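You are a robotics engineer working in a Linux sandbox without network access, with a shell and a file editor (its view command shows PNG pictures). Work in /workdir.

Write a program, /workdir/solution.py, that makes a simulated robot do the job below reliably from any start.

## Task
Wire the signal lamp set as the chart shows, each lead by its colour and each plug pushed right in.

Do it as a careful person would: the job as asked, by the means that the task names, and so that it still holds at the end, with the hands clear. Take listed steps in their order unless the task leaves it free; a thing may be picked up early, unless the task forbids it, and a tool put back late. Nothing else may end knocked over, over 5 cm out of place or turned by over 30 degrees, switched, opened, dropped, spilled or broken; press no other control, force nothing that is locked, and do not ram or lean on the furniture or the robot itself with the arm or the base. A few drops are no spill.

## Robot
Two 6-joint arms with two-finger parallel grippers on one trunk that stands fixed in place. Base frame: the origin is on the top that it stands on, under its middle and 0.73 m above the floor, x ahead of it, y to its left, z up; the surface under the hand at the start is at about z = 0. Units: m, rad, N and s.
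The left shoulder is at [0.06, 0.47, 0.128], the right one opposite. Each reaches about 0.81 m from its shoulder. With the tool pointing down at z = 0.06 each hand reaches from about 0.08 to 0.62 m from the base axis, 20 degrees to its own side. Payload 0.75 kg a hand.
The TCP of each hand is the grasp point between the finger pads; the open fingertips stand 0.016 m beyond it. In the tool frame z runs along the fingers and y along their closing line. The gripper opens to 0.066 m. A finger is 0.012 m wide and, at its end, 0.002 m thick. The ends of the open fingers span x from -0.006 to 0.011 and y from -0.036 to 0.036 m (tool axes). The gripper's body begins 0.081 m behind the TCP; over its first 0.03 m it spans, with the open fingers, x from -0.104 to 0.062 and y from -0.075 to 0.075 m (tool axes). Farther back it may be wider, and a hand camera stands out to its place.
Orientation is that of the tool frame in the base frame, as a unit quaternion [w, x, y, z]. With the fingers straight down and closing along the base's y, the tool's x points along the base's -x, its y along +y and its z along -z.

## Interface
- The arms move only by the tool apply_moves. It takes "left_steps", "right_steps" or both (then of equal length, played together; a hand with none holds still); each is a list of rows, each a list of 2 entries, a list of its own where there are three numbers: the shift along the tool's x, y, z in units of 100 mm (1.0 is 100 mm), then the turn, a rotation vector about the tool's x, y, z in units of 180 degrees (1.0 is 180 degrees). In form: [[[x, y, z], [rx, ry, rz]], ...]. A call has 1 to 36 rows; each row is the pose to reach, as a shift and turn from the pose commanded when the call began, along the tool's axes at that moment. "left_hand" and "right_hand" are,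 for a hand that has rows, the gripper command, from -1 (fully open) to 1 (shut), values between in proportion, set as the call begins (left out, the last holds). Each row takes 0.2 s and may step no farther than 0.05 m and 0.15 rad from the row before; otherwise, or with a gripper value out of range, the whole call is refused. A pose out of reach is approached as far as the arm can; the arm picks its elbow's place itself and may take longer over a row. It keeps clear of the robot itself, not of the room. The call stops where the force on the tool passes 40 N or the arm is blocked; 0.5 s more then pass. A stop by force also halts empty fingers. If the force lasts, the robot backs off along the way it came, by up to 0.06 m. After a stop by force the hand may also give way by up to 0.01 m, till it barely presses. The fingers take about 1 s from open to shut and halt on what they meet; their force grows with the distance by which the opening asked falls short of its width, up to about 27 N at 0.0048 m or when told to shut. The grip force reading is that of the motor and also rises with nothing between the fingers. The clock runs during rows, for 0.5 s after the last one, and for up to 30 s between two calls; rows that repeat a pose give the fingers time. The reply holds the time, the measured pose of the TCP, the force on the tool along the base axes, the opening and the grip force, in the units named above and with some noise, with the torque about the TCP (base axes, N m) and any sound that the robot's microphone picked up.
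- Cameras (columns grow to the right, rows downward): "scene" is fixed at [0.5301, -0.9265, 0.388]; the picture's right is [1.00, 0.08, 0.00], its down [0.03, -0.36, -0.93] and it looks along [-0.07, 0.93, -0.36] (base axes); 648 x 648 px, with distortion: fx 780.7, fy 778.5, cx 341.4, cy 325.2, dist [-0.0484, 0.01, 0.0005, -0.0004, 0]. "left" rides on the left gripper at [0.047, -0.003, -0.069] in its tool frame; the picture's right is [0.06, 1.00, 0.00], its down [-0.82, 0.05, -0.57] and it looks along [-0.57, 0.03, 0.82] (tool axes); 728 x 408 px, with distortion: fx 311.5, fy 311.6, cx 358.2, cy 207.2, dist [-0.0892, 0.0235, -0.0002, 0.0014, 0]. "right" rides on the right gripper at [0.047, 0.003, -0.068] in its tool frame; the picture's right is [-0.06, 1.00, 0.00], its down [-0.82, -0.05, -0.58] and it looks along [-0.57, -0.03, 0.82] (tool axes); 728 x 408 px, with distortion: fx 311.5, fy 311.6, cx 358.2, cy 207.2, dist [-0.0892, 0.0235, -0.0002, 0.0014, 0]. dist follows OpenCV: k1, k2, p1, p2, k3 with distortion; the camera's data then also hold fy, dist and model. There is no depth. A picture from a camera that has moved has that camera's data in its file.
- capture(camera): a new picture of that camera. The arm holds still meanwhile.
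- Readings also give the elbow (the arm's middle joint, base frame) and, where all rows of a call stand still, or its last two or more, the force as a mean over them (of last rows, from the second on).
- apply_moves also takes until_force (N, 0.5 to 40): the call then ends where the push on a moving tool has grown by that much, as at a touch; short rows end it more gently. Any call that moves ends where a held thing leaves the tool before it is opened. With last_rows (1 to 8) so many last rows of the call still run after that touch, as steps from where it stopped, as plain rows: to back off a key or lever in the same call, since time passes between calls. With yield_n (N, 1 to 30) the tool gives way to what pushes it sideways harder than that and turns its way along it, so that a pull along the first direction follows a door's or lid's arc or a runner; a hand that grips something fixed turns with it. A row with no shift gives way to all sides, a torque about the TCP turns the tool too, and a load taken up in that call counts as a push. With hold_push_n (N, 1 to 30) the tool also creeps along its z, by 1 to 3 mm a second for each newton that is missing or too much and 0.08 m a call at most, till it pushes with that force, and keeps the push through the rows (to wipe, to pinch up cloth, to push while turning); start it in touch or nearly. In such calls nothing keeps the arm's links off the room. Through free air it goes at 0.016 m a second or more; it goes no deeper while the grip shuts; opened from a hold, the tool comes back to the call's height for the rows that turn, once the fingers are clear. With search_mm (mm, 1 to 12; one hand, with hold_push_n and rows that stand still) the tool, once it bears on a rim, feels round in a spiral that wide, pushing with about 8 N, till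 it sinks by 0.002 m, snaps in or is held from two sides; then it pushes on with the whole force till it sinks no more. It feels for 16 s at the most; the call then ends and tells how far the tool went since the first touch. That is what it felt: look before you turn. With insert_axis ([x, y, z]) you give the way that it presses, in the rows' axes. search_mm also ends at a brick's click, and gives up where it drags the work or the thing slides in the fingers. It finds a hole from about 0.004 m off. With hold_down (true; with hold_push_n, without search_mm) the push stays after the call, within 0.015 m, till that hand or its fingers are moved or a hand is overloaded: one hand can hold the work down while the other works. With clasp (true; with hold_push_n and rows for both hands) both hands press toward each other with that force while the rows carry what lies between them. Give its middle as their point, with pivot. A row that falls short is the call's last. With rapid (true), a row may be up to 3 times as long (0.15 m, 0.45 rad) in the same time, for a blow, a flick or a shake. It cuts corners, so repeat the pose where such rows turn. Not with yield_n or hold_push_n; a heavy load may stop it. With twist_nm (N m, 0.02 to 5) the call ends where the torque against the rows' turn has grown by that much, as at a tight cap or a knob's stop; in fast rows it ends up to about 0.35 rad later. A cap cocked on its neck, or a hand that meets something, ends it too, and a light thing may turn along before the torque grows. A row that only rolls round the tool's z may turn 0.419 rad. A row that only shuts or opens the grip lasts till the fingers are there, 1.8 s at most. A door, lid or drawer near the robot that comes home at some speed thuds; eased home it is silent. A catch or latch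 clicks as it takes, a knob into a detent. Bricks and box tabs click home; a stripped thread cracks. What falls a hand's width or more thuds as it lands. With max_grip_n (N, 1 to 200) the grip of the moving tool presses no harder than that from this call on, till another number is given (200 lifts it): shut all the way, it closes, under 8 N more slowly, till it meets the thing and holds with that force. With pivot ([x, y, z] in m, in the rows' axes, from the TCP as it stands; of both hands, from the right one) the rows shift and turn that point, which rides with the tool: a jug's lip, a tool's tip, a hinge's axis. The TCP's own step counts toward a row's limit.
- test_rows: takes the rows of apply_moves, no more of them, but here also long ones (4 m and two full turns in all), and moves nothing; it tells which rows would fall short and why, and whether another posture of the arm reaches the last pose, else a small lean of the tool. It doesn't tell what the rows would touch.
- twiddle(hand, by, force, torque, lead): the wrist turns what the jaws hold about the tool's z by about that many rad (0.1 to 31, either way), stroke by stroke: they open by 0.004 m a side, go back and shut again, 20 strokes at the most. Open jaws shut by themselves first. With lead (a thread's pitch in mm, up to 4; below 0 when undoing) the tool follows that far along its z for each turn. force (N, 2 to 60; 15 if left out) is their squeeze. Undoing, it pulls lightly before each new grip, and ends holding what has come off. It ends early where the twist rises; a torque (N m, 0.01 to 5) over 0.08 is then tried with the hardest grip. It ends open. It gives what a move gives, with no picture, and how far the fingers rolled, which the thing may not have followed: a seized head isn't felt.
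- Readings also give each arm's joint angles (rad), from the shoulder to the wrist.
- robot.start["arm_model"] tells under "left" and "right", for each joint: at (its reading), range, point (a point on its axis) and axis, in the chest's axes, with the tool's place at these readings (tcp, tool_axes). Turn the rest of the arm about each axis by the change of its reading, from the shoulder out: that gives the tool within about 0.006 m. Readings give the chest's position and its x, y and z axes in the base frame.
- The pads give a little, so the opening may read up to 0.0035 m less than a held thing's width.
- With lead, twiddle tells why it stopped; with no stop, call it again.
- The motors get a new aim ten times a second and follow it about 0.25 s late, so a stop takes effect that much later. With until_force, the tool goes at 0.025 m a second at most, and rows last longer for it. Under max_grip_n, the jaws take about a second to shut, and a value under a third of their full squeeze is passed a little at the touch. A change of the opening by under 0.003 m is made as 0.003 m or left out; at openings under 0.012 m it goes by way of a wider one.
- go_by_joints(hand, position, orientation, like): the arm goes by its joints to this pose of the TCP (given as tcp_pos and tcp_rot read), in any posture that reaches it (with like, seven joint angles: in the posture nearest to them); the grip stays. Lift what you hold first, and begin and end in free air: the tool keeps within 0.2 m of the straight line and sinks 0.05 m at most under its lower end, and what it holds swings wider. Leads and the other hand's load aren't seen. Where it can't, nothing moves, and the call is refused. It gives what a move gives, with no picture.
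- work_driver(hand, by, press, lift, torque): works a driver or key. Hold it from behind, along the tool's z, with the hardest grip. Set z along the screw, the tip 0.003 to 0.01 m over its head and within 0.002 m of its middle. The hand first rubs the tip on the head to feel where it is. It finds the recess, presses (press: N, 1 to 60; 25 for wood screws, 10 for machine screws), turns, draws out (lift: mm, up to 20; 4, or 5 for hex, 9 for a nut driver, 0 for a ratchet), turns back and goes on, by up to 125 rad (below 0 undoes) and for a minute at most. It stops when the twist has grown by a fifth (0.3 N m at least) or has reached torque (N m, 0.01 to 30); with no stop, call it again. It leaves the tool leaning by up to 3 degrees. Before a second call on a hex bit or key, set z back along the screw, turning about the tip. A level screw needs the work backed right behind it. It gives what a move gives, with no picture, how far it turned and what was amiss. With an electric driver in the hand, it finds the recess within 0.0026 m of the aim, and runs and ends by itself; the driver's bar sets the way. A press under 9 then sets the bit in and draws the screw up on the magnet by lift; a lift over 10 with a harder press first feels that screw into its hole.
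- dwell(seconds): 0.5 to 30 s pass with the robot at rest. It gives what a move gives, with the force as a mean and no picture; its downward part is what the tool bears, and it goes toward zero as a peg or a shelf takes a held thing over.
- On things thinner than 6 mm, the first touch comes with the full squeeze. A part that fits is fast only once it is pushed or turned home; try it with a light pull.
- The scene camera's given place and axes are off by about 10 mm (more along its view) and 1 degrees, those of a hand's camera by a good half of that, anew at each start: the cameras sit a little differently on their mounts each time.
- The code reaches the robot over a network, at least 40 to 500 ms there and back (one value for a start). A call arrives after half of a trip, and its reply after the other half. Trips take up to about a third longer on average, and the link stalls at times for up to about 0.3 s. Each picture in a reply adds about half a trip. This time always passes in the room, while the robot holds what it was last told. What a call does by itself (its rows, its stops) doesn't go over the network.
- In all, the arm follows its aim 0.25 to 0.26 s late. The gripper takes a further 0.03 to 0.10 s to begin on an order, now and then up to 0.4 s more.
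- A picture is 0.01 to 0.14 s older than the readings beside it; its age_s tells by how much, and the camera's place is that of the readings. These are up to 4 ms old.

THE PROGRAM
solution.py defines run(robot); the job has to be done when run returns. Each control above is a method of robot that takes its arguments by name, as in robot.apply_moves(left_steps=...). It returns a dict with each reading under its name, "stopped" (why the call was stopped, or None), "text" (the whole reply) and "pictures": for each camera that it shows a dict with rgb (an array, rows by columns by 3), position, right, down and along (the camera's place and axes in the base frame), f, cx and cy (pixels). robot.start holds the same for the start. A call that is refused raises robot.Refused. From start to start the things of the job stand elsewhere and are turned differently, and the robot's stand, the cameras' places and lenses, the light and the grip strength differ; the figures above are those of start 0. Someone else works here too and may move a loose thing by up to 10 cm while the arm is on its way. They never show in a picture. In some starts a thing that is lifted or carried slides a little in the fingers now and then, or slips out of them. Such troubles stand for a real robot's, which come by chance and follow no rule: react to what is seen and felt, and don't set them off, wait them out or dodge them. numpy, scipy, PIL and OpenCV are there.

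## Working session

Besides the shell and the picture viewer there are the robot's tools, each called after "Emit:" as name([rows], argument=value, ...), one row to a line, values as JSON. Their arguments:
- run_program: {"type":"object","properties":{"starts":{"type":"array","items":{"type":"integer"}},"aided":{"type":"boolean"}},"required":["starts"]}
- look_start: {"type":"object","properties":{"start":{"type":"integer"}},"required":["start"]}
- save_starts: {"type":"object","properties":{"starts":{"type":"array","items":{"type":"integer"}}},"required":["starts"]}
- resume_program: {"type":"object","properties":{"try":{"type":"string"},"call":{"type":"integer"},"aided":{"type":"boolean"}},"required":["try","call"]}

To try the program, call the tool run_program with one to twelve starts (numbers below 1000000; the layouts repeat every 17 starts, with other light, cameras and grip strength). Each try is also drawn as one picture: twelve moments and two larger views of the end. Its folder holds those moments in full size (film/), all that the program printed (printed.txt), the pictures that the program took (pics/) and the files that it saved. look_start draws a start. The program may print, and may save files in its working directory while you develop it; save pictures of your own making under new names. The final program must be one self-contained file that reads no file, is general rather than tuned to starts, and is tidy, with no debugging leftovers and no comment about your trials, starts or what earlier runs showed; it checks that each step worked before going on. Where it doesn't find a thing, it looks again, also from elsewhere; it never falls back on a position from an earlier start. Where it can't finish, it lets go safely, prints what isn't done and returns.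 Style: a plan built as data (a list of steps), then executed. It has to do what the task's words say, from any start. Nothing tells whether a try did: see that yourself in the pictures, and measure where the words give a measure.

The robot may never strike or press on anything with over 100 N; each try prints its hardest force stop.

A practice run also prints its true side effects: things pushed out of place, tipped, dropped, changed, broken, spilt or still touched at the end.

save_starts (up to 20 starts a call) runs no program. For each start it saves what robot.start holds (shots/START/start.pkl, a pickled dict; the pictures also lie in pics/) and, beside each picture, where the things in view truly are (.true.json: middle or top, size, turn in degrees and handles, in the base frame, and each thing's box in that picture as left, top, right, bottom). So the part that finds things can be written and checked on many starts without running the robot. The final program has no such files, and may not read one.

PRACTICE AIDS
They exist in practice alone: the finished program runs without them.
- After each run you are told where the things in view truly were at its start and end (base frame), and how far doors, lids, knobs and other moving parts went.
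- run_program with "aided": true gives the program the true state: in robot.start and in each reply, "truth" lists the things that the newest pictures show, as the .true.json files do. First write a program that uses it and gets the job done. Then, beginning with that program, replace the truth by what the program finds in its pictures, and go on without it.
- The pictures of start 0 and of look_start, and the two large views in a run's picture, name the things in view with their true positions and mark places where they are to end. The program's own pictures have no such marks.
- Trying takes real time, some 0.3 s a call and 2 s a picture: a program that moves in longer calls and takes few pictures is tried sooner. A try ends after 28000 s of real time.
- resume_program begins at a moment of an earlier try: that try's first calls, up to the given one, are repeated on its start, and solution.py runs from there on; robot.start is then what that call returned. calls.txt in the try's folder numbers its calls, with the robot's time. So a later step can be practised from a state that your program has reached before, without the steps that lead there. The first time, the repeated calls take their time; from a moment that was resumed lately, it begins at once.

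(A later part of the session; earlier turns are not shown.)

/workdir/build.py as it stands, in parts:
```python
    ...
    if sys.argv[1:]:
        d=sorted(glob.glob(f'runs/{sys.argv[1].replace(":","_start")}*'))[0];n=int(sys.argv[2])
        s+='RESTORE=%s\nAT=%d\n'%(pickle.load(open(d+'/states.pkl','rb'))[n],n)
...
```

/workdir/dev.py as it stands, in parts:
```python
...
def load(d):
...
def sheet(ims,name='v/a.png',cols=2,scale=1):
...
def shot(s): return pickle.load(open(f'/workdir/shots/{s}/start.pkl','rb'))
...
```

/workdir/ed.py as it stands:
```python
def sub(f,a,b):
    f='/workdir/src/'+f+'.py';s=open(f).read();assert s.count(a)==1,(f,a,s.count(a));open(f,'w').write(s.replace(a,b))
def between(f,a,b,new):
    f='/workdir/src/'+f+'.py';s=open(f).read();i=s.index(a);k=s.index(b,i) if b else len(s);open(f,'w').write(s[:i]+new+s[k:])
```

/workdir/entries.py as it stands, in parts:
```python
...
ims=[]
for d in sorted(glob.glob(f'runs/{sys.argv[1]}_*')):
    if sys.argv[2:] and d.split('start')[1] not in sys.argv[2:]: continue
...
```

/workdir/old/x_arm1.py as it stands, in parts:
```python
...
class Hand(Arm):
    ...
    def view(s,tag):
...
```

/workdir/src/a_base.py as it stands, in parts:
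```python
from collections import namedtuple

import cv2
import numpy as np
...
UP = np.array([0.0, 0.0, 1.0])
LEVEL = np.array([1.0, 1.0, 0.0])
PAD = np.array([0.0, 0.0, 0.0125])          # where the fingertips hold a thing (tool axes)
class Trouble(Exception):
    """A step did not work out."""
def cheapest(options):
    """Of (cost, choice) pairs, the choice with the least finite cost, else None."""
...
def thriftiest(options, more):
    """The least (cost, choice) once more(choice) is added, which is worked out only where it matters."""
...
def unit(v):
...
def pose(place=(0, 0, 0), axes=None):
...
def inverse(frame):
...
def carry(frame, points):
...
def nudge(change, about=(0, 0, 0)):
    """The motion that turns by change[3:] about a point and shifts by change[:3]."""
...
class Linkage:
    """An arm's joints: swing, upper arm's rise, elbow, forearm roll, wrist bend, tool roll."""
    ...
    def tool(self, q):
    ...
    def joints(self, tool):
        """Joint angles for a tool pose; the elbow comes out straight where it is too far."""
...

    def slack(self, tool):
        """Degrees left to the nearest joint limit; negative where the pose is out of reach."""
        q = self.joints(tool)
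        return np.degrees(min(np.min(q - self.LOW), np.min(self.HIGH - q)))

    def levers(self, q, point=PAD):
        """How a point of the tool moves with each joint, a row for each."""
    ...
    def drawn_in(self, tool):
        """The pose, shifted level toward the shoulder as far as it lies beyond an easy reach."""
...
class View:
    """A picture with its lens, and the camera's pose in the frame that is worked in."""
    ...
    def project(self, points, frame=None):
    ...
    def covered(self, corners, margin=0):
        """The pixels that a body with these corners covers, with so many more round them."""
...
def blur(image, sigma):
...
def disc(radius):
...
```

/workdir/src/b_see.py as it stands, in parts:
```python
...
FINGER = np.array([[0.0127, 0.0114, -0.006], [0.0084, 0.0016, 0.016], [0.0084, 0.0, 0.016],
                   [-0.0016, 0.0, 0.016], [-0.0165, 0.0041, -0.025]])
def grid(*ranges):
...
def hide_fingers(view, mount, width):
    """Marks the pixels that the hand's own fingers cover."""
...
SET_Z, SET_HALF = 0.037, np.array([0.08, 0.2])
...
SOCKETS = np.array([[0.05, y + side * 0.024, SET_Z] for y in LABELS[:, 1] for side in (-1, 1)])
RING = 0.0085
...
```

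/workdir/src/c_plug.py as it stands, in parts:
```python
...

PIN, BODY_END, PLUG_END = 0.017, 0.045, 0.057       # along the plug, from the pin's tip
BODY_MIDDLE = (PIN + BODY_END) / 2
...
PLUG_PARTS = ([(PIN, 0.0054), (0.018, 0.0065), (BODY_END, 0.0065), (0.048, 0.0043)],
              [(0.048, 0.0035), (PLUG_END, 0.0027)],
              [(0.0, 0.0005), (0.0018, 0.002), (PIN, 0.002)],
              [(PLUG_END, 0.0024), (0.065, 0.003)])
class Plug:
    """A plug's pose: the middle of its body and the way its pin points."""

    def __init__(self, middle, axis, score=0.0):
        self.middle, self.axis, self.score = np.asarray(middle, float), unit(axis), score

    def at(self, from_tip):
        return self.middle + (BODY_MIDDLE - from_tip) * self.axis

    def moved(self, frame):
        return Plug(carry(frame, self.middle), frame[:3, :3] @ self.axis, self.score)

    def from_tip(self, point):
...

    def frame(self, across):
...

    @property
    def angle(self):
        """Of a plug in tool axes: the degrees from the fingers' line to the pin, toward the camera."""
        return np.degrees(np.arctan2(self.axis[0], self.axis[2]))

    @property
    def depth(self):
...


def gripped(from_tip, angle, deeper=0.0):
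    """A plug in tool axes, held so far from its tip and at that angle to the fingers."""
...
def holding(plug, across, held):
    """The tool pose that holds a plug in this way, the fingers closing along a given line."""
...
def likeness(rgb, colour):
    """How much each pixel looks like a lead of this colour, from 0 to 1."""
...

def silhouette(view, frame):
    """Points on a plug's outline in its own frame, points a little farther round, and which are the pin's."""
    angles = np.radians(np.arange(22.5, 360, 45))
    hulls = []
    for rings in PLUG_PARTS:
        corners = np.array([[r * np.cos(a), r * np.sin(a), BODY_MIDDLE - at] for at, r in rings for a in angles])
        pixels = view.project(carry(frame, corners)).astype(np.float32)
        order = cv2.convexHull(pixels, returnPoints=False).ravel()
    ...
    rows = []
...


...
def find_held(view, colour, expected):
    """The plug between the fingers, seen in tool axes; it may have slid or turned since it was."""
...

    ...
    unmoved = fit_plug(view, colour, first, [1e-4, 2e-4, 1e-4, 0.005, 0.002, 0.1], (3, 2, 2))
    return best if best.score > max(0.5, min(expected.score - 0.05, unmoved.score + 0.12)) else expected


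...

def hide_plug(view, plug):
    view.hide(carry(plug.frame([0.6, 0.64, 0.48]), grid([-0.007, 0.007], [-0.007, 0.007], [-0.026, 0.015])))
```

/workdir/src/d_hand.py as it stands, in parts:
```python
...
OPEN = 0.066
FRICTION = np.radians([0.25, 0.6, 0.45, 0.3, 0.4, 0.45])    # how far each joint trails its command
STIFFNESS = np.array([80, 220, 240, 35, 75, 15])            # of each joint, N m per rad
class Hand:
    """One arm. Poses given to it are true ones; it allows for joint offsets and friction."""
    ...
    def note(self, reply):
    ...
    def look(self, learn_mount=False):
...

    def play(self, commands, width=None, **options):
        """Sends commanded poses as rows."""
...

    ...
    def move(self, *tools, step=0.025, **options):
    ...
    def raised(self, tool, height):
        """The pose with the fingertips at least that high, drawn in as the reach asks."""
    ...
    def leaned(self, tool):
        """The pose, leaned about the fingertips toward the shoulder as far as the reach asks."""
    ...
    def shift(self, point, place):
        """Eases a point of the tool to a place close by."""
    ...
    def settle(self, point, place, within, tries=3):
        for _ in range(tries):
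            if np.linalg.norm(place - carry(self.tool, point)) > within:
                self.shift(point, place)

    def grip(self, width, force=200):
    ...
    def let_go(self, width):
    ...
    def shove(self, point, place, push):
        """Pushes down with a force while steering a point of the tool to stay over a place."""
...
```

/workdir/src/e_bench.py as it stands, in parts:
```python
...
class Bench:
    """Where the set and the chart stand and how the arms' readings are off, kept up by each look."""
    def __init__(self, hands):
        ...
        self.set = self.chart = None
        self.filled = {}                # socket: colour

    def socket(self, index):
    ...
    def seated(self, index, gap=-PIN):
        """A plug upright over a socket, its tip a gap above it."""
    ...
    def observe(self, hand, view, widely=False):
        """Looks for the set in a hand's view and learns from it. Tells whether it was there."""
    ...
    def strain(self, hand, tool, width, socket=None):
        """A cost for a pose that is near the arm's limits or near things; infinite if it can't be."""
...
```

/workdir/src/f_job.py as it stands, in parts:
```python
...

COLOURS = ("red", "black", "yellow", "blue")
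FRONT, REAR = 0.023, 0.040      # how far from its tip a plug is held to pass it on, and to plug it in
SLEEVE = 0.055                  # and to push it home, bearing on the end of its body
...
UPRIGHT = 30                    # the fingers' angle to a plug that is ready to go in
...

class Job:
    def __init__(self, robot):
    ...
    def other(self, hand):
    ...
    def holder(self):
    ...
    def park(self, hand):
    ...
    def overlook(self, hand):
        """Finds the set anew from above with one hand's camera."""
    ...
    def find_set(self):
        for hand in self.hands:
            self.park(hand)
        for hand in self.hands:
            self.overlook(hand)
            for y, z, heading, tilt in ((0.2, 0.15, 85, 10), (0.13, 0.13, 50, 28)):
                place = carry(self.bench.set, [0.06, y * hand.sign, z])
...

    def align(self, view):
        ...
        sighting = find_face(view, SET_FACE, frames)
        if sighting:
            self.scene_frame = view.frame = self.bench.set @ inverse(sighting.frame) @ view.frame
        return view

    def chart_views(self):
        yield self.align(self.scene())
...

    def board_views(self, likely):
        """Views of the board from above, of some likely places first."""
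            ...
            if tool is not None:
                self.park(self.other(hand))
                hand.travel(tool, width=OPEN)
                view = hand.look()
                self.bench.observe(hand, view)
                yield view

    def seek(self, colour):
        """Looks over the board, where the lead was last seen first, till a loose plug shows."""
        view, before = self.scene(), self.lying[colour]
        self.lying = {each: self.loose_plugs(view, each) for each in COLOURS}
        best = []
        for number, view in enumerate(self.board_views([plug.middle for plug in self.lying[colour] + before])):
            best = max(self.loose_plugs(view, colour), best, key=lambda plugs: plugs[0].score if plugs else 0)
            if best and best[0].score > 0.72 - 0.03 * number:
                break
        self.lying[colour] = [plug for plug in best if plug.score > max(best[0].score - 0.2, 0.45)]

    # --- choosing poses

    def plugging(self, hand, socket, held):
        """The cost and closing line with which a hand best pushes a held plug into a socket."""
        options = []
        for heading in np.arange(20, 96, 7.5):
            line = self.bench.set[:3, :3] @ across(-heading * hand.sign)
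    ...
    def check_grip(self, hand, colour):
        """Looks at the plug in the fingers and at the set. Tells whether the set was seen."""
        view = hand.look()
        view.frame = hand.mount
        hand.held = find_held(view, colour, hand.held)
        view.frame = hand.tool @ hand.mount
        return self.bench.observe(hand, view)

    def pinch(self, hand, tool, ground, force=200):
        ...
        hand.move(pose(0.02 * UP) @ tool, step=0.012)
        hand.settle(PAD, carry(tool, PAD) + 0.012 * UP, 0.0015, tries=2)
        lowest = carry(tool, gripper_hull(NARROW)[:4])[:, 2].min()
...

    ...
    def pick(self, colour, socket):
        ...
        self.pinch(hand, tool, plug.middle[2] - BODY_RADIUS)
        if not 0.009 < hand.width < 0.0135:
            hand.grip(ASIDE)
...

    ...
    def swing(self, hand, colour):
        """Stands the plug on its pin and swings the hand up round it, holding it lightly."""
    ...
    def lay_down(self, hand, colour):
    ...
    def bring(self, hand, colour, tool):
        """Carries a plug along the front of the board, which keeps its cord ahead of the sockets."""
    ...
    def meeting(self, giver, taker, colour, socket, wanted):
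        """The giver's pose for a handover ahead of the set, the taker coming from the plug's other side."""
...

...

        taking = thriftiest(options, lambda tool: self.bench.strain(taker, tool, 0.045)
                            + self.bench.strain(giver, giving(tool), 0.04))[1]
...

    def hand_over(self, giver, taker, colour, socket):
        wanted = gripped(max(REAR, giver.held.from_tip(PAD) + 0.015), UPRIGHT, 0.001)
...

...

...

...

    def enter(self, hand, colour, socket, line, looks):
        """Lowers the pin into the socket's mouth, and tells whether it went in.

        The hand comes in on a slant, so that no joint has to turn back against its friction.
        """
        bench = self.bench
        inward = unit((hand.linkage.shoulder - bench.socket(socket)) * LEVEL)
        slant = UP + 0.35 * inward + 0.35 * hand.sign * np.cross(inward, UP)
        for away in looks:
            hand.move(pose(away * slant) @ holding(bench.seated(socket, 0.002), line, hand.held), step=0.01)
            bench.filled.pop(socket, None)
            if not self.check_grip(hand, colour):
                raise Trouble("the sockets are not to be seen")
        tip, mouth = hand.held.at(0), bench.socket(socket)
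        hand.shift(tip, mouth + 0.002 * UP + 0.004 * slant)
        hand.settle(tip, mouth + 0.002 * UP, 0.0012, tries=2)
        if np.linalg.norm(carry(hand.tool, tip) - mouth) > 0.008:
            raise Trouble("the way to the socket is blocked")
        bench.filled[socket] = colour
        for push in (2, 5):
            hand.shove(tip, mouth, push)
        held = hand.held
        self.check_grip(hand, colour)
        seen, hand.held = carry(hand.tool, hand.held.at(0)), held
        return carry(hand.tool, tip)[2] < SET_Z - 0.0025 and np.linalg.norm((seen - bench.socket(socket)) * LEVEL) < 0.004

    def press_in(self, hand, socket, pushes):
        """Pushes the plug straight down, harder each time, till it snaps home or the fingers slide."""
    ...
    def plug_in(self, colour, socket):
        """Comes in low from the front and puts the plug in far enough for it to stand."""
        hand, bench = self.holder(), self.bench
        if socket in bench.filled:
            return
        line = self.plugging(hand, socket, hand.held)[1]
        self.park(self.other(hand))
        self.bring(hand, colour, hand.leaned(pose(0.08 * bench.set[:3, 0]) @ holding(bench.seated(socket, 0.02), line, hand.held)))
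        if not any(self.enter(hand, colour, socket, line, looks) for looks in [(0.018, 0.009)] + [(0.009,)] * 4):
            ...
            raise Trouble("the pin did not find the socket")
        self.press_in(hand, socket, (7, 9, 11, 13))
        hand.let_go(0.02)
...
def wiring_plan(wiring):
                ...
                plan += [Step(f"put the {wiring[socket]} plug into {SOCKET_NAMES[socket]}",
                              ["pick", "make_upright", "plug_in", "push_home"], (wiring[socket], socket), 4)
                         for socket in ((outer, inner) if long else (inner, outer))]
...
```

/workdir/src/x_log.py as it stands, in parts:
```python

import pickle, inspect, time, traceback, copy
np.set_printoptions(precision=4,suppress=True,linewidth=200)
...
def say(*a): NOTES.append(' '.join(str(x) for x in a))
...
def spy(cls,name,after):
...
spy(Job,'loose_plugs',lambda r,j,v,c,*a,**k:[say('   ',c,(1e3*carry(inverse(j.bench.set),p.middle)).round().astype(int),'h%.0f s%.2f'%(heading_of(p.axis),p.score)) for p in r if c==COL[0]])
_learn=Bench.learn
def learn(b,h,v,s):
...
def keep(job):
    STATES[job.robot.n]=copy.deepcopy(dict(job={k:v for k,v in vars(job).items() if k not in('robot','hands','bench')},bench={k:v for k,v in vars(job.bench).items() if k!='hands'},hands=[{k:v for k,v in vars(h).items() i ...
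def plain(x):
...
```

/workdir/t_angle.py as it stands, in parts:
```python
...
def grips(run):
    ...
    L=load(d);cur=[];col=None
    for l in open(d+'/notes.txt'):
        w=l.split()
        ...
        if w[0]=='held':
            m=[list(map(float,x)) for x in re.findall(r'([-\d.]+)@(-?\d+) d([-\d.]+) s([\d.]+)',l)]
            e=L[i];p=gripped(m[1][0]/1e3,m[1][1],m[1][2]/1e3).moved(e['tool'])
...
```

```bash
cd /workdir && cat > t_hand.py <<'E'
# handover statistics
from dev import *
import re
def fg(giving,taking):
    c=carry(holding(giving,[0,-1,0],taking),FINGER[2:4]);return np.min((c-FINGER[3])@unit(np.cross([0,1,0],FINGER[4]-FINGER[3])))
for d in sorted(glob.glob(f'runs/{sys.argv[1]}_*')):
    ls=open(d+'/notes.txt').read().split('\n');o=None;last=''
    for l in ls:
        w=l.split()
        if not w: continue
        if w[0]=='==':step=' '.join(w[3:])
        if w[0]=='held':
            m=list(map(float,re.findall(r'([-\d.]+)@(-?\d+) d([-\d.]+) s([\d.]+)',l)[1]));last=m
            if o and 'w=' in o: print(o,'->',m);o=None
        if 'PIC' in l and w[-1].endswith('hand_over'): o='%s %s %s gap %.1f'%(d[14:],step,last,1e3*fg(gripped(last[0]/1e3,last[1],last[2]/1e3),gripped(.04,30,.001)))
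        if o and w[0]=='off': o+=' '+re.sub(' +',' ',l[7:])
        if o and len(w)>2 and w[2].endswith('hand_over/grip') and 'w=' not in o: o+=' w='+l.split(' w ')[1][:6]
        if o and w[0]=='!!':print(o,l);o=None
E
python t_hand.py 024
```

```text
12 red 6 [23.2, 83.0, 3.8, 0.96] gap 6.2 [ 0.6 -0.8 0.4] [-2.1 0.3 -5.4] [1.7 0.6 0.1] w=0.0109 -> [39.2, 36.0, 2.1, 0.98]
12 black 2 [23.4, 82.0, 1.3, 0.87] gap 7.1 [-1. 0.1 -0.9] [0.2 0.7 0.4] w=0.0109 -> [42.0, 31.0, 5.3, 1.0]
12 black 1 [23.7, 79.0, 4.6, 0.88] gap 4.9 [-0. -0.5 -1.5] [0.8 1.4 3.5] [-1.1 0.1 -2.7] w=0.0169 !! the other hand missed the plug
12 black 1 [24.7, 80.0, 3.7, 0.86] gap 4.7 [0.5 0.3 0.1] w=0.0108 -> [40.2, 34.0, 4.0, 1.0]
12 yellow 4 [23.7, 84.0, 0.9, 0.85] gap 7.0 [ 0.2 0.6 -0.7] w=0.0109 -> [39.7, 31.0, 4.7, 1.0]
12 blue 5 [21.0, 83.0, 2.1, 0.96] gap 8.9 [ 1.4 2.1 -0.4] [-0.3 -0.8 -0.2] w=0.0109 -> [37.2, 33.0, 2.6, 1.0]
2 red 3 [25.5, 82.0, 1.6, 0.87] gap 5.1 [ 2.6 -0.5 2.2] [-0.8 -1.3 -4.2] [-0.1 0.9 -2.4] w=0.011  -> [38.5, 31.0, 0.2, 1.0]
2 red 6 [23.1, 79.0, 1.9, 0.95] gap 6.8 [0.5 1.4 0.2] [-0.1 -0.2 -1. ] [ 1.5 -0.7 1.6] w=0.011  -> [43.1, 33.0, 2.4, 1.0]
2 black 2 [24.0, 79.0, 0.2, 0.95] gap 6.9 [ 0.1 -0.6 -0.1] w=0.011  -> [39.6, 28.0, -0.5, 0.95]
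2 black 1 [23.5, 62.0, 7.8, 1.0] gap -2.0 [ 0.9 -0.8 1.2] [0.2 1.4 2.1] [-1.5 -2.7 -6.3] w=0.028  !! the other hand missed the plug
2 black 1 [23.5, 62.0, 7.8, 1.0] gap -2.0 [0.2 0.4 0.4] w=0.034  !! the other hand missed the plug
2 black 1 [23.8, 64.0, 8.5, 0.93] gap -2.1 [-0.6 -1. -0.9] [0.8 0.4 0.3] w=0.0335 !! the other hand missed the plug
3 red 6 [24.3, 86.0, 4.2, 0.88] gap 5.2 [ 0.8 1. -1.8] [ 0.3 -0.5 0.4] w=0.011  -> [38.9, 38.0, 2.5, 1.0]
3 black 2 [23.0, 79.0, 0.6, 0.94] gap 7.5 [ 1.5 -0.3 1. ] [-0.8 -0.3 -3.5] [1.1 0.4 2.3] w=0.011  -> [42.7, 29.0, 2.6, 0.88]
3 black 1 [20.7, 88.0, 1.8, 0.95] gap 9.5 [ 2.4 -0.1 0.4] [-0.4 -0.2 -5.3] [ 0.4 -0.7 -0.1] w=0.0114 -> [42.9, 36.0, 1.6, 0.87]
3 blue 5 [20.3, 81.0, -3.3, 0.81] gap 12.0 [ 0.6 -0.1 0.4] w=0.0106 -> [40.3, 25.0, -0.1, 1.0]
4 red 6 [20.3, 82.0, 4.1, 0.93] gap 8.5 [ 0.5 -0.1 0.2] w=0.0109 -> [38.7, 35.0, 4.2, 1.0]
4 black 2 [22.0, 80.0, 0.7, 0.93] gap 8.5 [-0.1 -1.2 -0.5] [-0.1 0.5 -0.6] w=0.0109 -> [39.9, 30.0, 2.4, 1.0]
4 black 1 [25.4, 86.0, 4.3, 0.85] gap 4.1 [ 0.3 -0.3 0.5] w=0.0109 -> [38.9, 37.0, 3.8, 0.98]
4 blue 5 [20.7, 84.0, 4.0, 0.89] gap 8.4 [ 0.5 0.6 -0.5] w=0.0108 -> [39.4, 36.0, 3.5, 0.93]
5 red 6 [24.4, 83.0, 2.0, 0.88] gap 5.9 [0.8 0.4 1.4] [-0.3 -0.2 -2.2] [-0.9 -0.2 -3.4] w=0.0109 -> [35.7, 33.0, 0.3, 0.91]
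5 black 2 [22.5, 80.0, 1.6, 0.9] gap 7.7 [ 1.2 -0.5 0.6] [-1.1 -0. -1.5] [1.6 1.4 3. ] w=0.0109 -> [40.4, 30.0, 4.7, 1.0]
5 black 1 [23.1, 111.0, -1.8, 0.79] gap 6.9 [ 1.3 -0.6 0.6] [ 0.3 -0.5 -1.8] [-0.9 0.4 -1.5] w=0.0109 -> [37.6, 30.0, 5.5, 1.0]
6 red 6 [23.1, 83.0, 3.4, 0.87] gap 6.4 [1.1 0.1 1. ] [-1. -0.2 -3.6] [ 0.3 -1.6 0.6] w=0.0114 -> [40.1, 34.0, 3.8, 1.0]
6 black 2 [23.0, 78.0, -0.2, 0.91] gap 7.7 [ 0.5 -1.6 0.1] [0.6 1.8 0.5] [-1.6 0.6 -4.1] w=0.0108 -> [39.1, 27.0, -1.1, 1.0]
6 black 1 [21.6, 71.0, 3.4, 0.92] gap 5.1 [-0.8 -0.3 -1.3] [-0.2 0.7 -0.8] [-1.2 0.8 -1.9] w=0.0108 -> [39.6, 38.0, 0.3, 0.98]
6 blue 5 [20.1, 80.0, 1.9, 0.91] gap 9.6 [ 0.2 -0.5 0.1] w=0.0108 -> [39.5, 31.0, 3.2, 0.98]
```

```bash
cd /workdir && cat > t_fric.py <<'E'
# how well small shifts land, per joint
from dev import *
import matplotlib;matplotlib.use('Agg');import matplotlib.pyplot as P
E
python -c "import matplotlib" 2>&1; cat > t_fric.py <<'E'
# how well small shifts land, per joint
from dev import *
import re
def shifts(run):
  for d in sorted(glob.glob(f'runs/{run}_*')):
    s=int(d.split('start')[1]);st=shot(s%17);M=pickle.load(open(d+'/moves.pkl','rb'));ls=open(d+'/notes.txt').read().split('\n')
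    off={int(a.split()[0]):np.array(b.strip()[5:-1].split(),float)/1e3 for a,b in zip(ls,ls[1:]) if b.startswith('   off')}
    last={}
    for m in M:
        h=Hand.__new__(Hand);h.side=m['side'];h.model=st['arm_model'][h.side];h.linkage=Linkage(h.model,np.array(st['chest position']));h.snaps=0;h.note(dict(m['reply'],text=''))
        q=h.linkage.joints(h.read)
        if m['n'] in off and h.side in last:
            q0=last[h.side];pt=gripped(.039,32).at(0) if 'enter' in m['tag'] else PAD
            J=h.linkage.levers(q0,pt);wrist=(q-q0)[3:]@J[3:];res=(off[m['n']]-wrist)@np.linalg.inv(J[:3]);act=(q-q0)[:3]
            r=m['args'][h.side+'_steps'][-1];cmd=(h.linkage.joints(h.linkage.tool(q0)@nudge(np.r_[np.array(r[0])/10,np.array(r[1])*np.pi]))-q0)[:3]
            yield s,h.side,m['tag'],np.degrees(act-res),np.degrees(cmd),np.degrees(res),wrist*1e3,off[m['n']]*1e3,np.degrees(q0)
        last[h.side]=q
if __name__=='__main__':
  S=[x for r in sys.argv[1:] for x in shifts(r)];W,C,R,WR,O,Q=[np.array([x[k] for x in S]) for k in range(3,9)];F=np.degrees(FRICTION)
  print(len(S),'wrist part rms',np.sqrt((WR**2).mean(0)).round(2),'total',np.sqrt(np.mean(np.minimum(O**2,36),0)).round(2))
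  for j in range(3):
    flip=(C[:,j]-W[:,j])/F[j]
    for sg in(1,-1):
      for nm,sel in(('same',abs(flip)<.4),('part',(abs(flip)>=.4)&(abs(flip)<1.6)),('rev',abs(flip)>=1.6)):
        o=''
        for lo,hi in((0,.15),(.15,.4),(.4,1),(1,9)):
            k=sel&(W[:,j]*sg>lo)&(W[:,j]*sg<=hi)
            o+=' | %3d %+.2f±%.2f'%(k.sum(),np.mean(R[k,j]*sg),np.std(R[k,j])) if k.sum()>2 else ' |               '
        print('j%d %+d %4s'%(j+1,sg,nm),o)
E
python t_fric.py 024
```

```text
Traceback (most recent call last):
  File "<string>", line 1, in <module>
    import matplotlib
ModuleNotFoundError: No module named 'matplotlib'
307 wrist part rms [1.16 0.81 0.55] total [1.13 0.91 2.12]
j1 +1 same  |  66 +0.01±0.08 |  45 +0.01±0.07 |   5 +0.06±0.10 |               
j1 +1 part  |  20 -0.02±0.05 |   4 -0.06±0.02 |                |               
j1 +1  rev  |  13 -0.03±0.10 |  12 -0.10±0.11 |                |               
j1 -1 same  |  46 +0.00±0.06 |  36 +0.01±0.09 |  11 -0.06±0.10 |               
j1 -1 part  |  21 -0.03±0.04 |   8 -0.07±0.09 |                |               
j1 -1  rev  |  11 -0.04±0.09 |   7 -0.09±0.07 |                |               
j2 +1 same  |  12 -0.06±0.08 |  10 +0.06±0.12 |   6 +0.08±0.27 |               
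j2 +1 part  |  16 -0.10±0.08 |                |                |  25 -0.37±0.21
j2 +1  rev  |   5 -0.18±0.11 |  13 -0.12±0.21 |                |               
j2 -1 same  |  22 +0.06±0.15 |  12 +0.15±0.14 |  74 -0.02±0.19 |  91 -0.01±0.20
j2 -1 part  |                |                |                |               
j2 -1  rev  |                |   3 -0.27±0.11 |  12 -0.28±0.24 |   3 -0.25±0.11
j3 +1 same  |   8 -0.21±0.31 |   4 +0.10±0.26 |   7 -0.03±0.31 |               
j3 +1 part  |   7 +0.07±0.23 |                |   4 -0.14±0.30 |   7 -0.16±0.19
j3 +1  rev  |  11 +0.26±0.44 |  25 +0.27±0.32 |  10 +0.35±0.33 |   3 +0.62±0.40
j3 -1 same  |  17 +0.11±0.30 |  41 +0.06±0.25 |  46 +0.02±0.36 |  29 +0.11±0.41
j3 -1 part  |   8 +0.01±0.21 |   3 +0.13±0.37 |   5 +0.14±0.49 |               
j3 -1  rev  |   5 +0.04±0.34 |  22 +0.24±0.29 |  38 +0.06±0.33 |   4 +0.57±0.53
```

```bash
cd /workdir
python - <<'E'
from ed import *
sub('c_plug','''def silhouette(view, frame):
    """Points on a plug's outline in its own frame, points a little farther round, and which are the pin's."""
    angles = np.radians(np.arange(22.5, 360, 45))
    hulls = []
    for rings in PLUG_PARTS:
        corners = np.array([[r * np.cos(a), r * np.sin(a), BODY_MIDDLE - at] for at, r in rings for a in angles])
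''','''def corners_of(rings):
    """The corners of an eight-sided body in a plug's frame."""
    angles = np.radians(np.arange(22.5, 360, 45))
    return np.array([[r * np.cos(a), r * np.sin(a), BODY_MIDDLE - at] for at, r in rings for a in angles])


def silhouette(view, frame):
    """Points on a plug's outline in its own frame, points a little farther round, and which are the pin's."""
    hulls = []
    for corners in map(corners_of, PLUG_PARTS):
''')
sub('c_plug','''def hide_plug(view''','''def cord_near_pin(view, frame, sunk):
    """Whether a cord shows where a plug, sunk so far into its socket, would trap it."""
    room = view.covered(carry(frame, corners_of([(sunk, RING), (PIN, RING)])), 8) * view.clear
    for rings in (PLUG_PARTS[0], PLUG_PARTS[2], [(sunk - 0.001, RING), (sunk + 0.002, RING)]):
        room *= 1 - view.covered(carry(frame, corners_of(rings)), 3)
    DBG.append((room, [np.sum(room * cv2.morphologyEx(likeness(blur(view.rgb, 0.7), colour).round(), cv2.MORPH_OPEN, disc(2))) for colour in COLOURS]))
    return any(np.sum(room * cv2.morphologyEx(likeness(blur(view.rgb, 0.7), colour).round(), cv2.MORPH_OPEN, disc(2))) > 40
               for colour in COLOURS)


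def hide_plug(view''')
E
cat > entries.py <<'E'
# usage: entries.py RUN [starts] : picture just before each first press, one row per start
import dev
from dev import *
DBG=dev.DBG=[]
ims=[]
for d in sorted(glob.glob(f'runs/{sys.argv[1]}_*')):
    if sys.argv[2:] and d.split('start')[1] not in sys.argv[2:]: continue
    L=load(d);row={}
    for i,e in enumerate(L):
        if 'enter' in e['tag'] and e.get('filled'):
            k=list(e['filled'])[-1];v=View(e['pic'],e['tool']@e['mount']);p=carry(e['set'],SOCKETS[k]);hide_fingers(v,e['mount'],e['width'])
            if np.linalg.norm((p-carry(e['tool'],PAD))[:2])<.01:
                h=Plug(*e['held']);cord_near_pin(v,e['tool']@h.frame([0,1,0]),SET_Z-carry(e['tool'],h.at(0))[2]);room,n=DBG[-1]
                im=e['pic']['rgb'].copy();im[room>.5,1]=im[room>.5,1]//2+127
                c=v.project(p+.012*UP);im=cv2.getRectSubPix(im,(180,140),tuple(map(float,c)));cv2.putText(im,'%s:%d '%(d.split('start')[1],k)+' '.join('%d'%x for x in n),(3,135),0,.5,(255,255,255),2);row[k]=im
    ims+=list(row.values())+[np.zeros((9,9,3))]*(8-len(row))
sheet(ims,cols=8)
E
python entries.py 024
```

```text
(no output)
```

View /workdir/v/a.png

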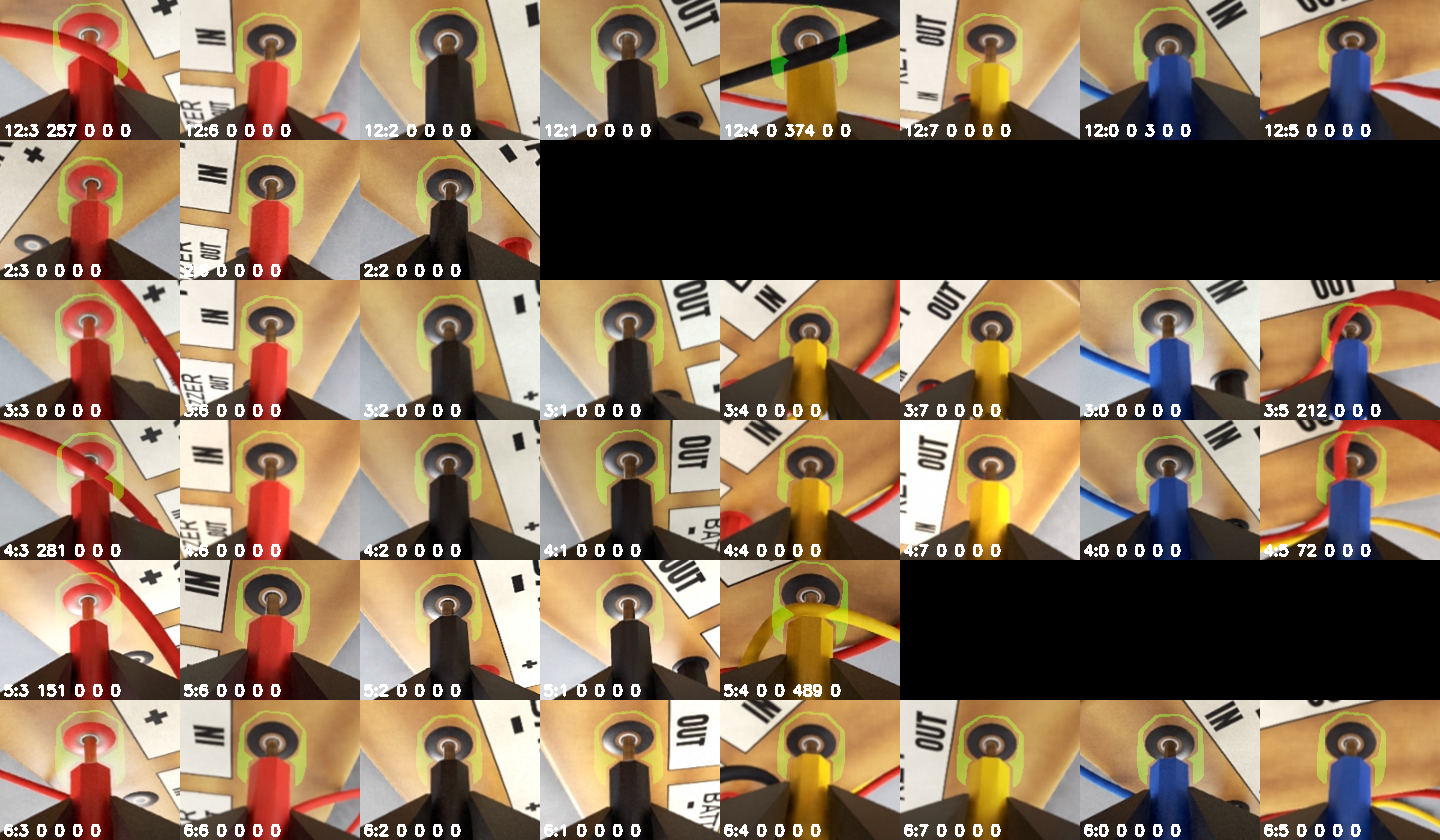

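```bash
cd /workdir && python - <<'E'
from ed import *
between('c_plug','def cord_near_pin','def hide_plug','''def cord_near_pin(view, frame, socket):
    """Whether a cord shows where a plug in this frame, going on into its socket, would trap it."""
    mouth = Plug(socket + BODY_MIDDLE * UP, -UP).frame([0, 1, 0])
    room = view.clear * view.covered(carry(mouth, corners_of([(0, RING), (0.013, RING)])), 7)
    for place, rings in ((frame, PLUG_PARTS[0]), (frame, PLUG_PARTS[2]), (mouth, [(-0.001, RING), (0.002, RING)])):
        room *= 1 - view.covered(carry(place, corners_of(rings)), 3)
    cords = [cv2.morphologyEx(likeness(blur(view.rgb, 0.7), colour).round(), cv2.MORPH_OPEN, disc(2))
             for colour in COLOURS]
    return np.sum(room * cords) > 50


''')
sub('c_plug','PIN, BODY_END, PLUG_END =','COLOURS = ("red", "black", "yellow", "blue")\nPIN, BODY_END, PLUG_END =')
sub('f_job','COLOURS = ("red", "black", "yellow", "blue")\n','')
sub('c_plug','''    return best if best.score > max(0.5, min(expected.score - 0.05, unmoved.score + 0.12)) else expected''',
'''    return best if best.score > max(0.5, min(expected.score, unmoved.score + 0.1)) else expected''')
sub('d_hand','[0.25, 0.6, 0.45, 0.3, 0.4, 0.45])    #','[0.28, 0.7, 0.36, 0.3, 0.4, 0.45])    #')
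sub('d_hand','''        for _ in range(tries):
            if np.linalg.norm(place - carry(self.tool, point)) > within:''','''        """Shifts again while the point is off its place; its height counts half."""
        for _ in range(tries):
            if np.linalg.norm((place - carry(self.tool, point)) * [1, 1, 0.5]) > within:''')
sub('f_job','''class Job:''','''def second_hold(first):
    """How another hand can take a plug that is held in this way, clear of the first one's fingers, or None."""
    options = []
    outward = unit(np.cross([0, 1, 0], FINGER[4] - FINGER[3]))
    for back, shallow in grid(np.arange(0, 0.0041, 0.001), [0, 0.001, 0.002]):
        held = gripped(REAR + back, UPRIGHT, 0.0005 - shallow)
        gap = np.min((carry(holding(first, [0, -1, 0], held), FINGER[2:4]) - FINGER[3]) @ outward)
        if gap > 0.0045:
            options.append((back + 2 * shallow + 3 * max(0.0075 - gap, 0), held))
    return cheapest(options)


class Job:''')
sub('f_job','FRONT, REAR = 0.023, 0.040','FRONT, REAR = 0.0225, 0.04')
between('f_job','''        taking = thriftiest(options, lambda tool: self.bench.strain(taker''','    def enter(self','''        def strain(taking):
            backed = giving(taking) @ pose([0, 0, -0.045])
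            return self.bench.strain(taker, taking, 0.045) + max(self.bench.strain(giver, giving(taking), 0.04),
                                                                 self.bench.strain(giver, backed, 0.04))

        taking = thriftiest(options, strain)[1]
        return None if taking is None else giving(taking)

    def hand_over(self, giver, taker, colour, socket):
        """Passes the plug to the other hand. Tells whether that could be done."""
        def taking(back):
            return holding(giver.held.moved(giver.tool), -giver.tool[:3, 1], wanted) @ pose([0, 0, -back])

        wanted = second_hold(giver.held)
        giving = wanted and self.meeting(giver, taker, colour, socket, wanted)
        if giving is None:
            return False
        self.park(taker)
        self.bring(giver, colour, giving)
        way = [taker.linkage.drawn_in(taking(0.12))]
        for _ in range(2):
            self.check_grip(giver, colour)
            wanted = second_hold(giver.held) or wanted
            taker.move(*way, taking(0.04), width=0.045)
            self.bench.observe(taker, taker.look())
            taker.move(taking(0.008), step=0.012)
            taker.settle(PAD, carry(taking(0), PAD), 0.0017, tries=4)
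            taker.grip(0)
            if taker.has_body:
                break
            taker.grip(0.045)
            way = []
        else:
            taker.move(taker.linkage.drawn_in(taking(0.12)))
            self.park(taker)
            return False
        passed = giver.held.moved(inverse(taker.tool) @ giver.tool)
        taker.held = gripped(passed.from_tip(PAD), passed.angle)
        giver.let_go(0.04)
        backed = giver.tool @ pose([0, 0, -0.04])
        giver.move(backed, giver.raised(backed @ pose([0, 0, -0.06]), 0.17))
        self.park(giver)
        self.check_grip(taker, colour)
        return True

    def make_upright(self, colour, socket):
        """Gets the plug into the hand that is to plug it in, held by its rear and nearly along the fingers."""
        if socket in self.bench.filled:
            return
        for _ in range(7):
            hand = self.holder()
            suits = self.suits(hand, socket)
            usable = suits and 0.027 < hand.held.from_tip(PAD) < 0.048 and 8 < hand.held.angle < 78
            if usable and hand.held.angle > UPRIGHT + 11:
                self.swing(hand, colour)
            elif usable and np.isfinite(self.plugging(hand, socket, hand.held)[0]):
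                return
            elif suits or not self.hand_over(hand, self.other(hand), colour, socket):
                self.lay_down(hand, colour)
                self.pick(colour, socket)
        raise Trouble("the plug sits badly in the fingers")

''')
between('f_job','    def enter(self','    def press_in','''    def enter(self, hand, colour, socket, line, looks):
        """Lowers the pin into the socket's mouth. Tells whether it went in, and whether a cord lies by it.

        The hand comes in on a slant, so that no joint has to turn back against its friction.
        """
        bench = self.bench
        inward = unit((hand.linkage.shoulder - bench.socket(socket)) * LEVEL)
        slant = UP + 0.35 * inward + 0.35 * hand.sign * np.cross(inward, UP)
        for away in looks:
            hand.move(pose(away * slant) @ holding(bench.seated(socket, 0.002), line, hand.held), step=0.01)
            if not self.check_grip(hand, colour) or bench.shifted:
                raise Trouble("the set is not where it was")
        held, tip, mouth = hand.held, hand.held.at(0), bench.socket(socket)
        hand.shift(tip, mouth + 0.002 * UP + 0.004 * slant)
        hand.settle(tip, mouth + 0.002 * UP, 0.0012, tries=2)
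        if np.linalg.norm(carry(hand.tool, tip) - mouth) > 0.009:
            raise Trouble("the way to the socket is blocked")
        for push in (2, 2, 4, 6):
            if carry(hand.tool, tip)[2] > SET_Z - 0.0035:
                hand.shove(tip, mouth, push)
        view = hand.look()
        seen = carry(hand.tool, hand.find_held(view, colour).at(0))
        bench.observe(hand, view)
        entered = carry(hand.tool, tip)[2] < SET_Z - 0.0025 and np.linalg.norm((seen - mouth) * LEVEL) < 0.005
        return entered, cord_near_pin(view, hand.tool @ held.frame([0, 1, 0]), bench.socket(socket))

''')
between('f_job','''        line = self.plugging(hand, socket, hand.held)[1]
        self.park(self.other(hand))
        self.bring''','        self.press_in(hand, socket, (7','''        self.park(self.other(hand))
        if bench.shifted:
            self.overlook(hand)
        line = self.plugging(hand, socket, hand.held)[1]

        def over(ahead, gap):
            return hand.leaned(pose(ahead * bench.set[:3, 0]) @ holding(bench.seated(socket, gap), line, hand.held))

        self.bring(hand, colour, over(0.08, 0.02))
        looks, lifts = (0.018, 0.009), [0.08, 0.1]
        for _ in range(8):
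            entered, corded = self.enter(hand, colour, socket, line, looks)
            if entered and not (corded and lifts):
                break
            hand.shift(hand.held.at(0), bench.socket(socket) + 0.012 * UP)
            looks = (0.009,)
            if corded and lifts:
                hand.move(over(0, lifts[0]), over(-0.02, lifts.pop(0)), over(-0.02, 0.025), step=0.015)
                looks = (0.018, 0.009)
        else:
            raise Trouble("the pin did not find the socket")
        bench.filled[socket] = colour
''')
sub('f_job','''        """Comes in low from the front and puts the plug in far enough for it to stand."""''','''        """Comes in low from the front and puts the plug in far enough for it to stand.

        Where a cord lies by the pin, the plug is lifted out over it and comes down behind it.
        """''')
sub('f_job','''        view.frame = hand.mount
        hand.held = find_held(view, colour, hand.held)
        view.frame = hand.tool @ hand.mount
''','''        hand.held = hand.find_held(view, colour)
''')
sub('d_hand','''    def play(self''','''    def find_held(self, view, colour):
        """The held plug as a view of this hand's camera shows it."""
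        view = copy(view)
        view.frame = self.mount
        return find_held(view, colour, self.held)

    def play(self''')
sub('d_hand','''    def slack(self''','''    @property
    def has_body(self):
        """Whether the fingers have shut on something as thick as a plug's body."""
        return 0.009 < self.width < 0.0135

    def slack(self''')
sub('f_job','if not 0.009 < hand.width < 0.0135:','if not hand.has_body:')
sub('a_base','from collections import namedtuple\n','from collections import namedtuple\nfrom copy import copy\n')
sub('e_bench','''        self.filled = {} ''','''        self.shifted = False            # whether the set has moved since it was last seen as a whole
        self.filled = {} ''')
sub('e_bench','''        if sighting:
            self.learn(hand, view, sighting)
''','''        if sighting:
            before = self.set
            self.learn(hand, view, sighting)
            self.shifted = not widely and (self.shifted or np.abs(carry(self.set - before, SOCKETS)).max() > 0.006)
''')
sub('f_job','''            self.park(hand)

    def align''','''            self.park(hand)
        self.bench.shifted = False

    def align''')
sub('f_job','(wiring[socket], socket), 4)','(wiring[socket], socket), 6)')
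sub('f_job',"0.012 * UP, 0.0015, tries=2)","0.012 * UP, 0.002, tries=2)")
sub('x_log',"_learn=Bench.learn","spy(Job,'enter',lambda r,*a:say('   entered',*r))\n_learn=Bench.learn")
sub('x_log',"MOST=3","MOST=5")
E
sed -i 's/;cord_near_pin(v,e\[.tool.\]@h.frame(\[0,1,0\]).*$/;n=[cord_near_pin(v,e["tool"]@h.frame([0,1,0]),p)]/; s/;im\[room>.5,1\].*$//' entries.py
python - <<'E'
s=open('/workdir/entries.py').read()
s=s.replace("if 'enter' in e['tag'] and e.get('filled'):","if e['tag'].endswith('enter'):").replace("k=list(e['filled'])[-1];","k=np.argmin(np.linalg.norm(carry(e['set'],SOCKETS)-carry(e['tool'],PAD),axis=1));")
open('/workdir/entries.py','w').write(s)
E
cat > over.py <<'E'
# usage: over.py RUN : one line per plug
import sys,glob,re
for d in sorted(glob.glob(f'runs/{sys.argv[1].replace(":","_start")}*')):
    o='';prev=''
    for l in open(d+'/notes.txt'):
        w=l.split()
        if not w: continue
        if w[0]=='==' and w[2]=='pick':o+=' | %s:%s%s '%(w[1],w[3][:3],w[4])
        elif w[0]=='!!':o+=' ['+l[3:].strip()[:70]+']'
        elif w[0]=='entered':o+=('E' if w[1]=='True' else 'e')+'c'*(w[2]=='True')
        elif len(w)>2 and w[0].isdigit():
            t=w[-1] if w[1]=='PIC' else w[2]
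            o+=next((c for k,c in(('board_views','v'),('pick/pinch/grip','P'),('fetch/pinch/grip','F'),('swing/grip','S'),('hand_over/grip','H'),('lay_down/let_go/grip','L'),('push_home/grip','U'),('plug_in/overlook','O')) if t.endswith(k)),'')
        elif re.match(r'\d+N',w[0]) and 'snap' in prev:o+=w[0][:-1]
        prev=l
    print(d[5:],o)
E
python build.py; python over.py 024
```

```text
024_start12  | 19:red3 vPSS11 | 67:red6 vPH11 | 109:bla2 vPHU20 | 160:bla1 vvPHH [the other hand missed the plug] | 191:bla1 HU17 | 234:yel4 vPHU20 | 285:yel7 vPSU20 | 333:blu0 vPS11 | 372:blu5 vPHU17
024_start2  | 19:red3 vPHU17 | 79:red6 vPHU17 | 129:bla2 vPHU27 | 185:bla1 vvvPHH [the other hand missed the plug] | 218:bla1 HH [the other hand missed the plug] | 233:bla1 HH [the other hand missed the plug]
024_start3  | 25:red3 vPSS13 | 84:red6 vPH13 | 135:bla2 vPHU17 | 187:bla1 vvvPH11 | 235:yel4 vPSU20 | 299:yel7 vPSU20 | 347:blu0 vPSU13 | 393:blu5 vPHU13
024_start4  | 22:red3 vPSU20 | 71:red6 vPHU23 | 121:bla2 vPH11 | 164:bla1 vPH13 | 205:yel4 vPS13 | 247:yel7 vPL [the plug sat badly in the fingers] | 271:yel7 vvPSU17 | 321:blu0 vPS11 | 360:blu5 vPHU20
024_start5  | 19:red3 vPS9 | 65:red6 vPHU23 | 118:bla2 vPHU17 | 171:bla1 v [the black plug is not where it was seen] | 183:bla1 vvvvvPHU20 | 251:yel4 vPSU [the plug did not snap home] | 308:yel4 U [the plug did not snap home]
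024_start6  | 22:red3 vPSS [the pin did not find the socket] | 100:red3 U20 | 141:red6 vPHU20 | 192:bla2 vPH11 | 237:bla1 vvPHU23 | 292:yel4 vPS11 | 332:yel7 vPL [the plug sat badly in the fingers] | 355:yel7 vPSU23 | 405:blu0 vPS11 | 445:blu5 vPH11
```

```bash
cd /workdir; python - <<'E'
import ast,builtins
s=open('/workdir/solution.py').read();t=ast.parse(s)
names={n.id for n in ast.walk(t) if isinstance(n,ast.Name) and isinstance(n.ctx,ast.Load)}
defs={n.id for n in ast.walk(t) if isinstance(n,ast.Name) and not isinstance(n.ctx,ast.Load)}|{n.name for n in ast.walk(t) if isinstance(n,(ast.FunctionDef,ast.ClassDef))}|{a.arg for a in ast.walk(t) if isinstance(a,ast.arg)}|{(a.asname or a.name) for a in ast.walk(t) if isinstance(a,ast.alias)}
print(names-defs-set(dir(builtins)))
E
grep -n "copy" src/x_log.py | cut -c1-80; sed -i 's/import pickle, inspect, time, traceback, copy/import pickle, inspect, time, traceback\nfrom copy import deepcopy/; s/copy\.deepcopy/deepcopy/' src/x_log.py; python build.py
```

```text
{'t', 'trouble'}
3:import pickle, inspect, time, traceback, copy
59:    STATES[job.robot.n]=copy.deepcopy(dict(job={k:v for k,v in vars(job).item
```

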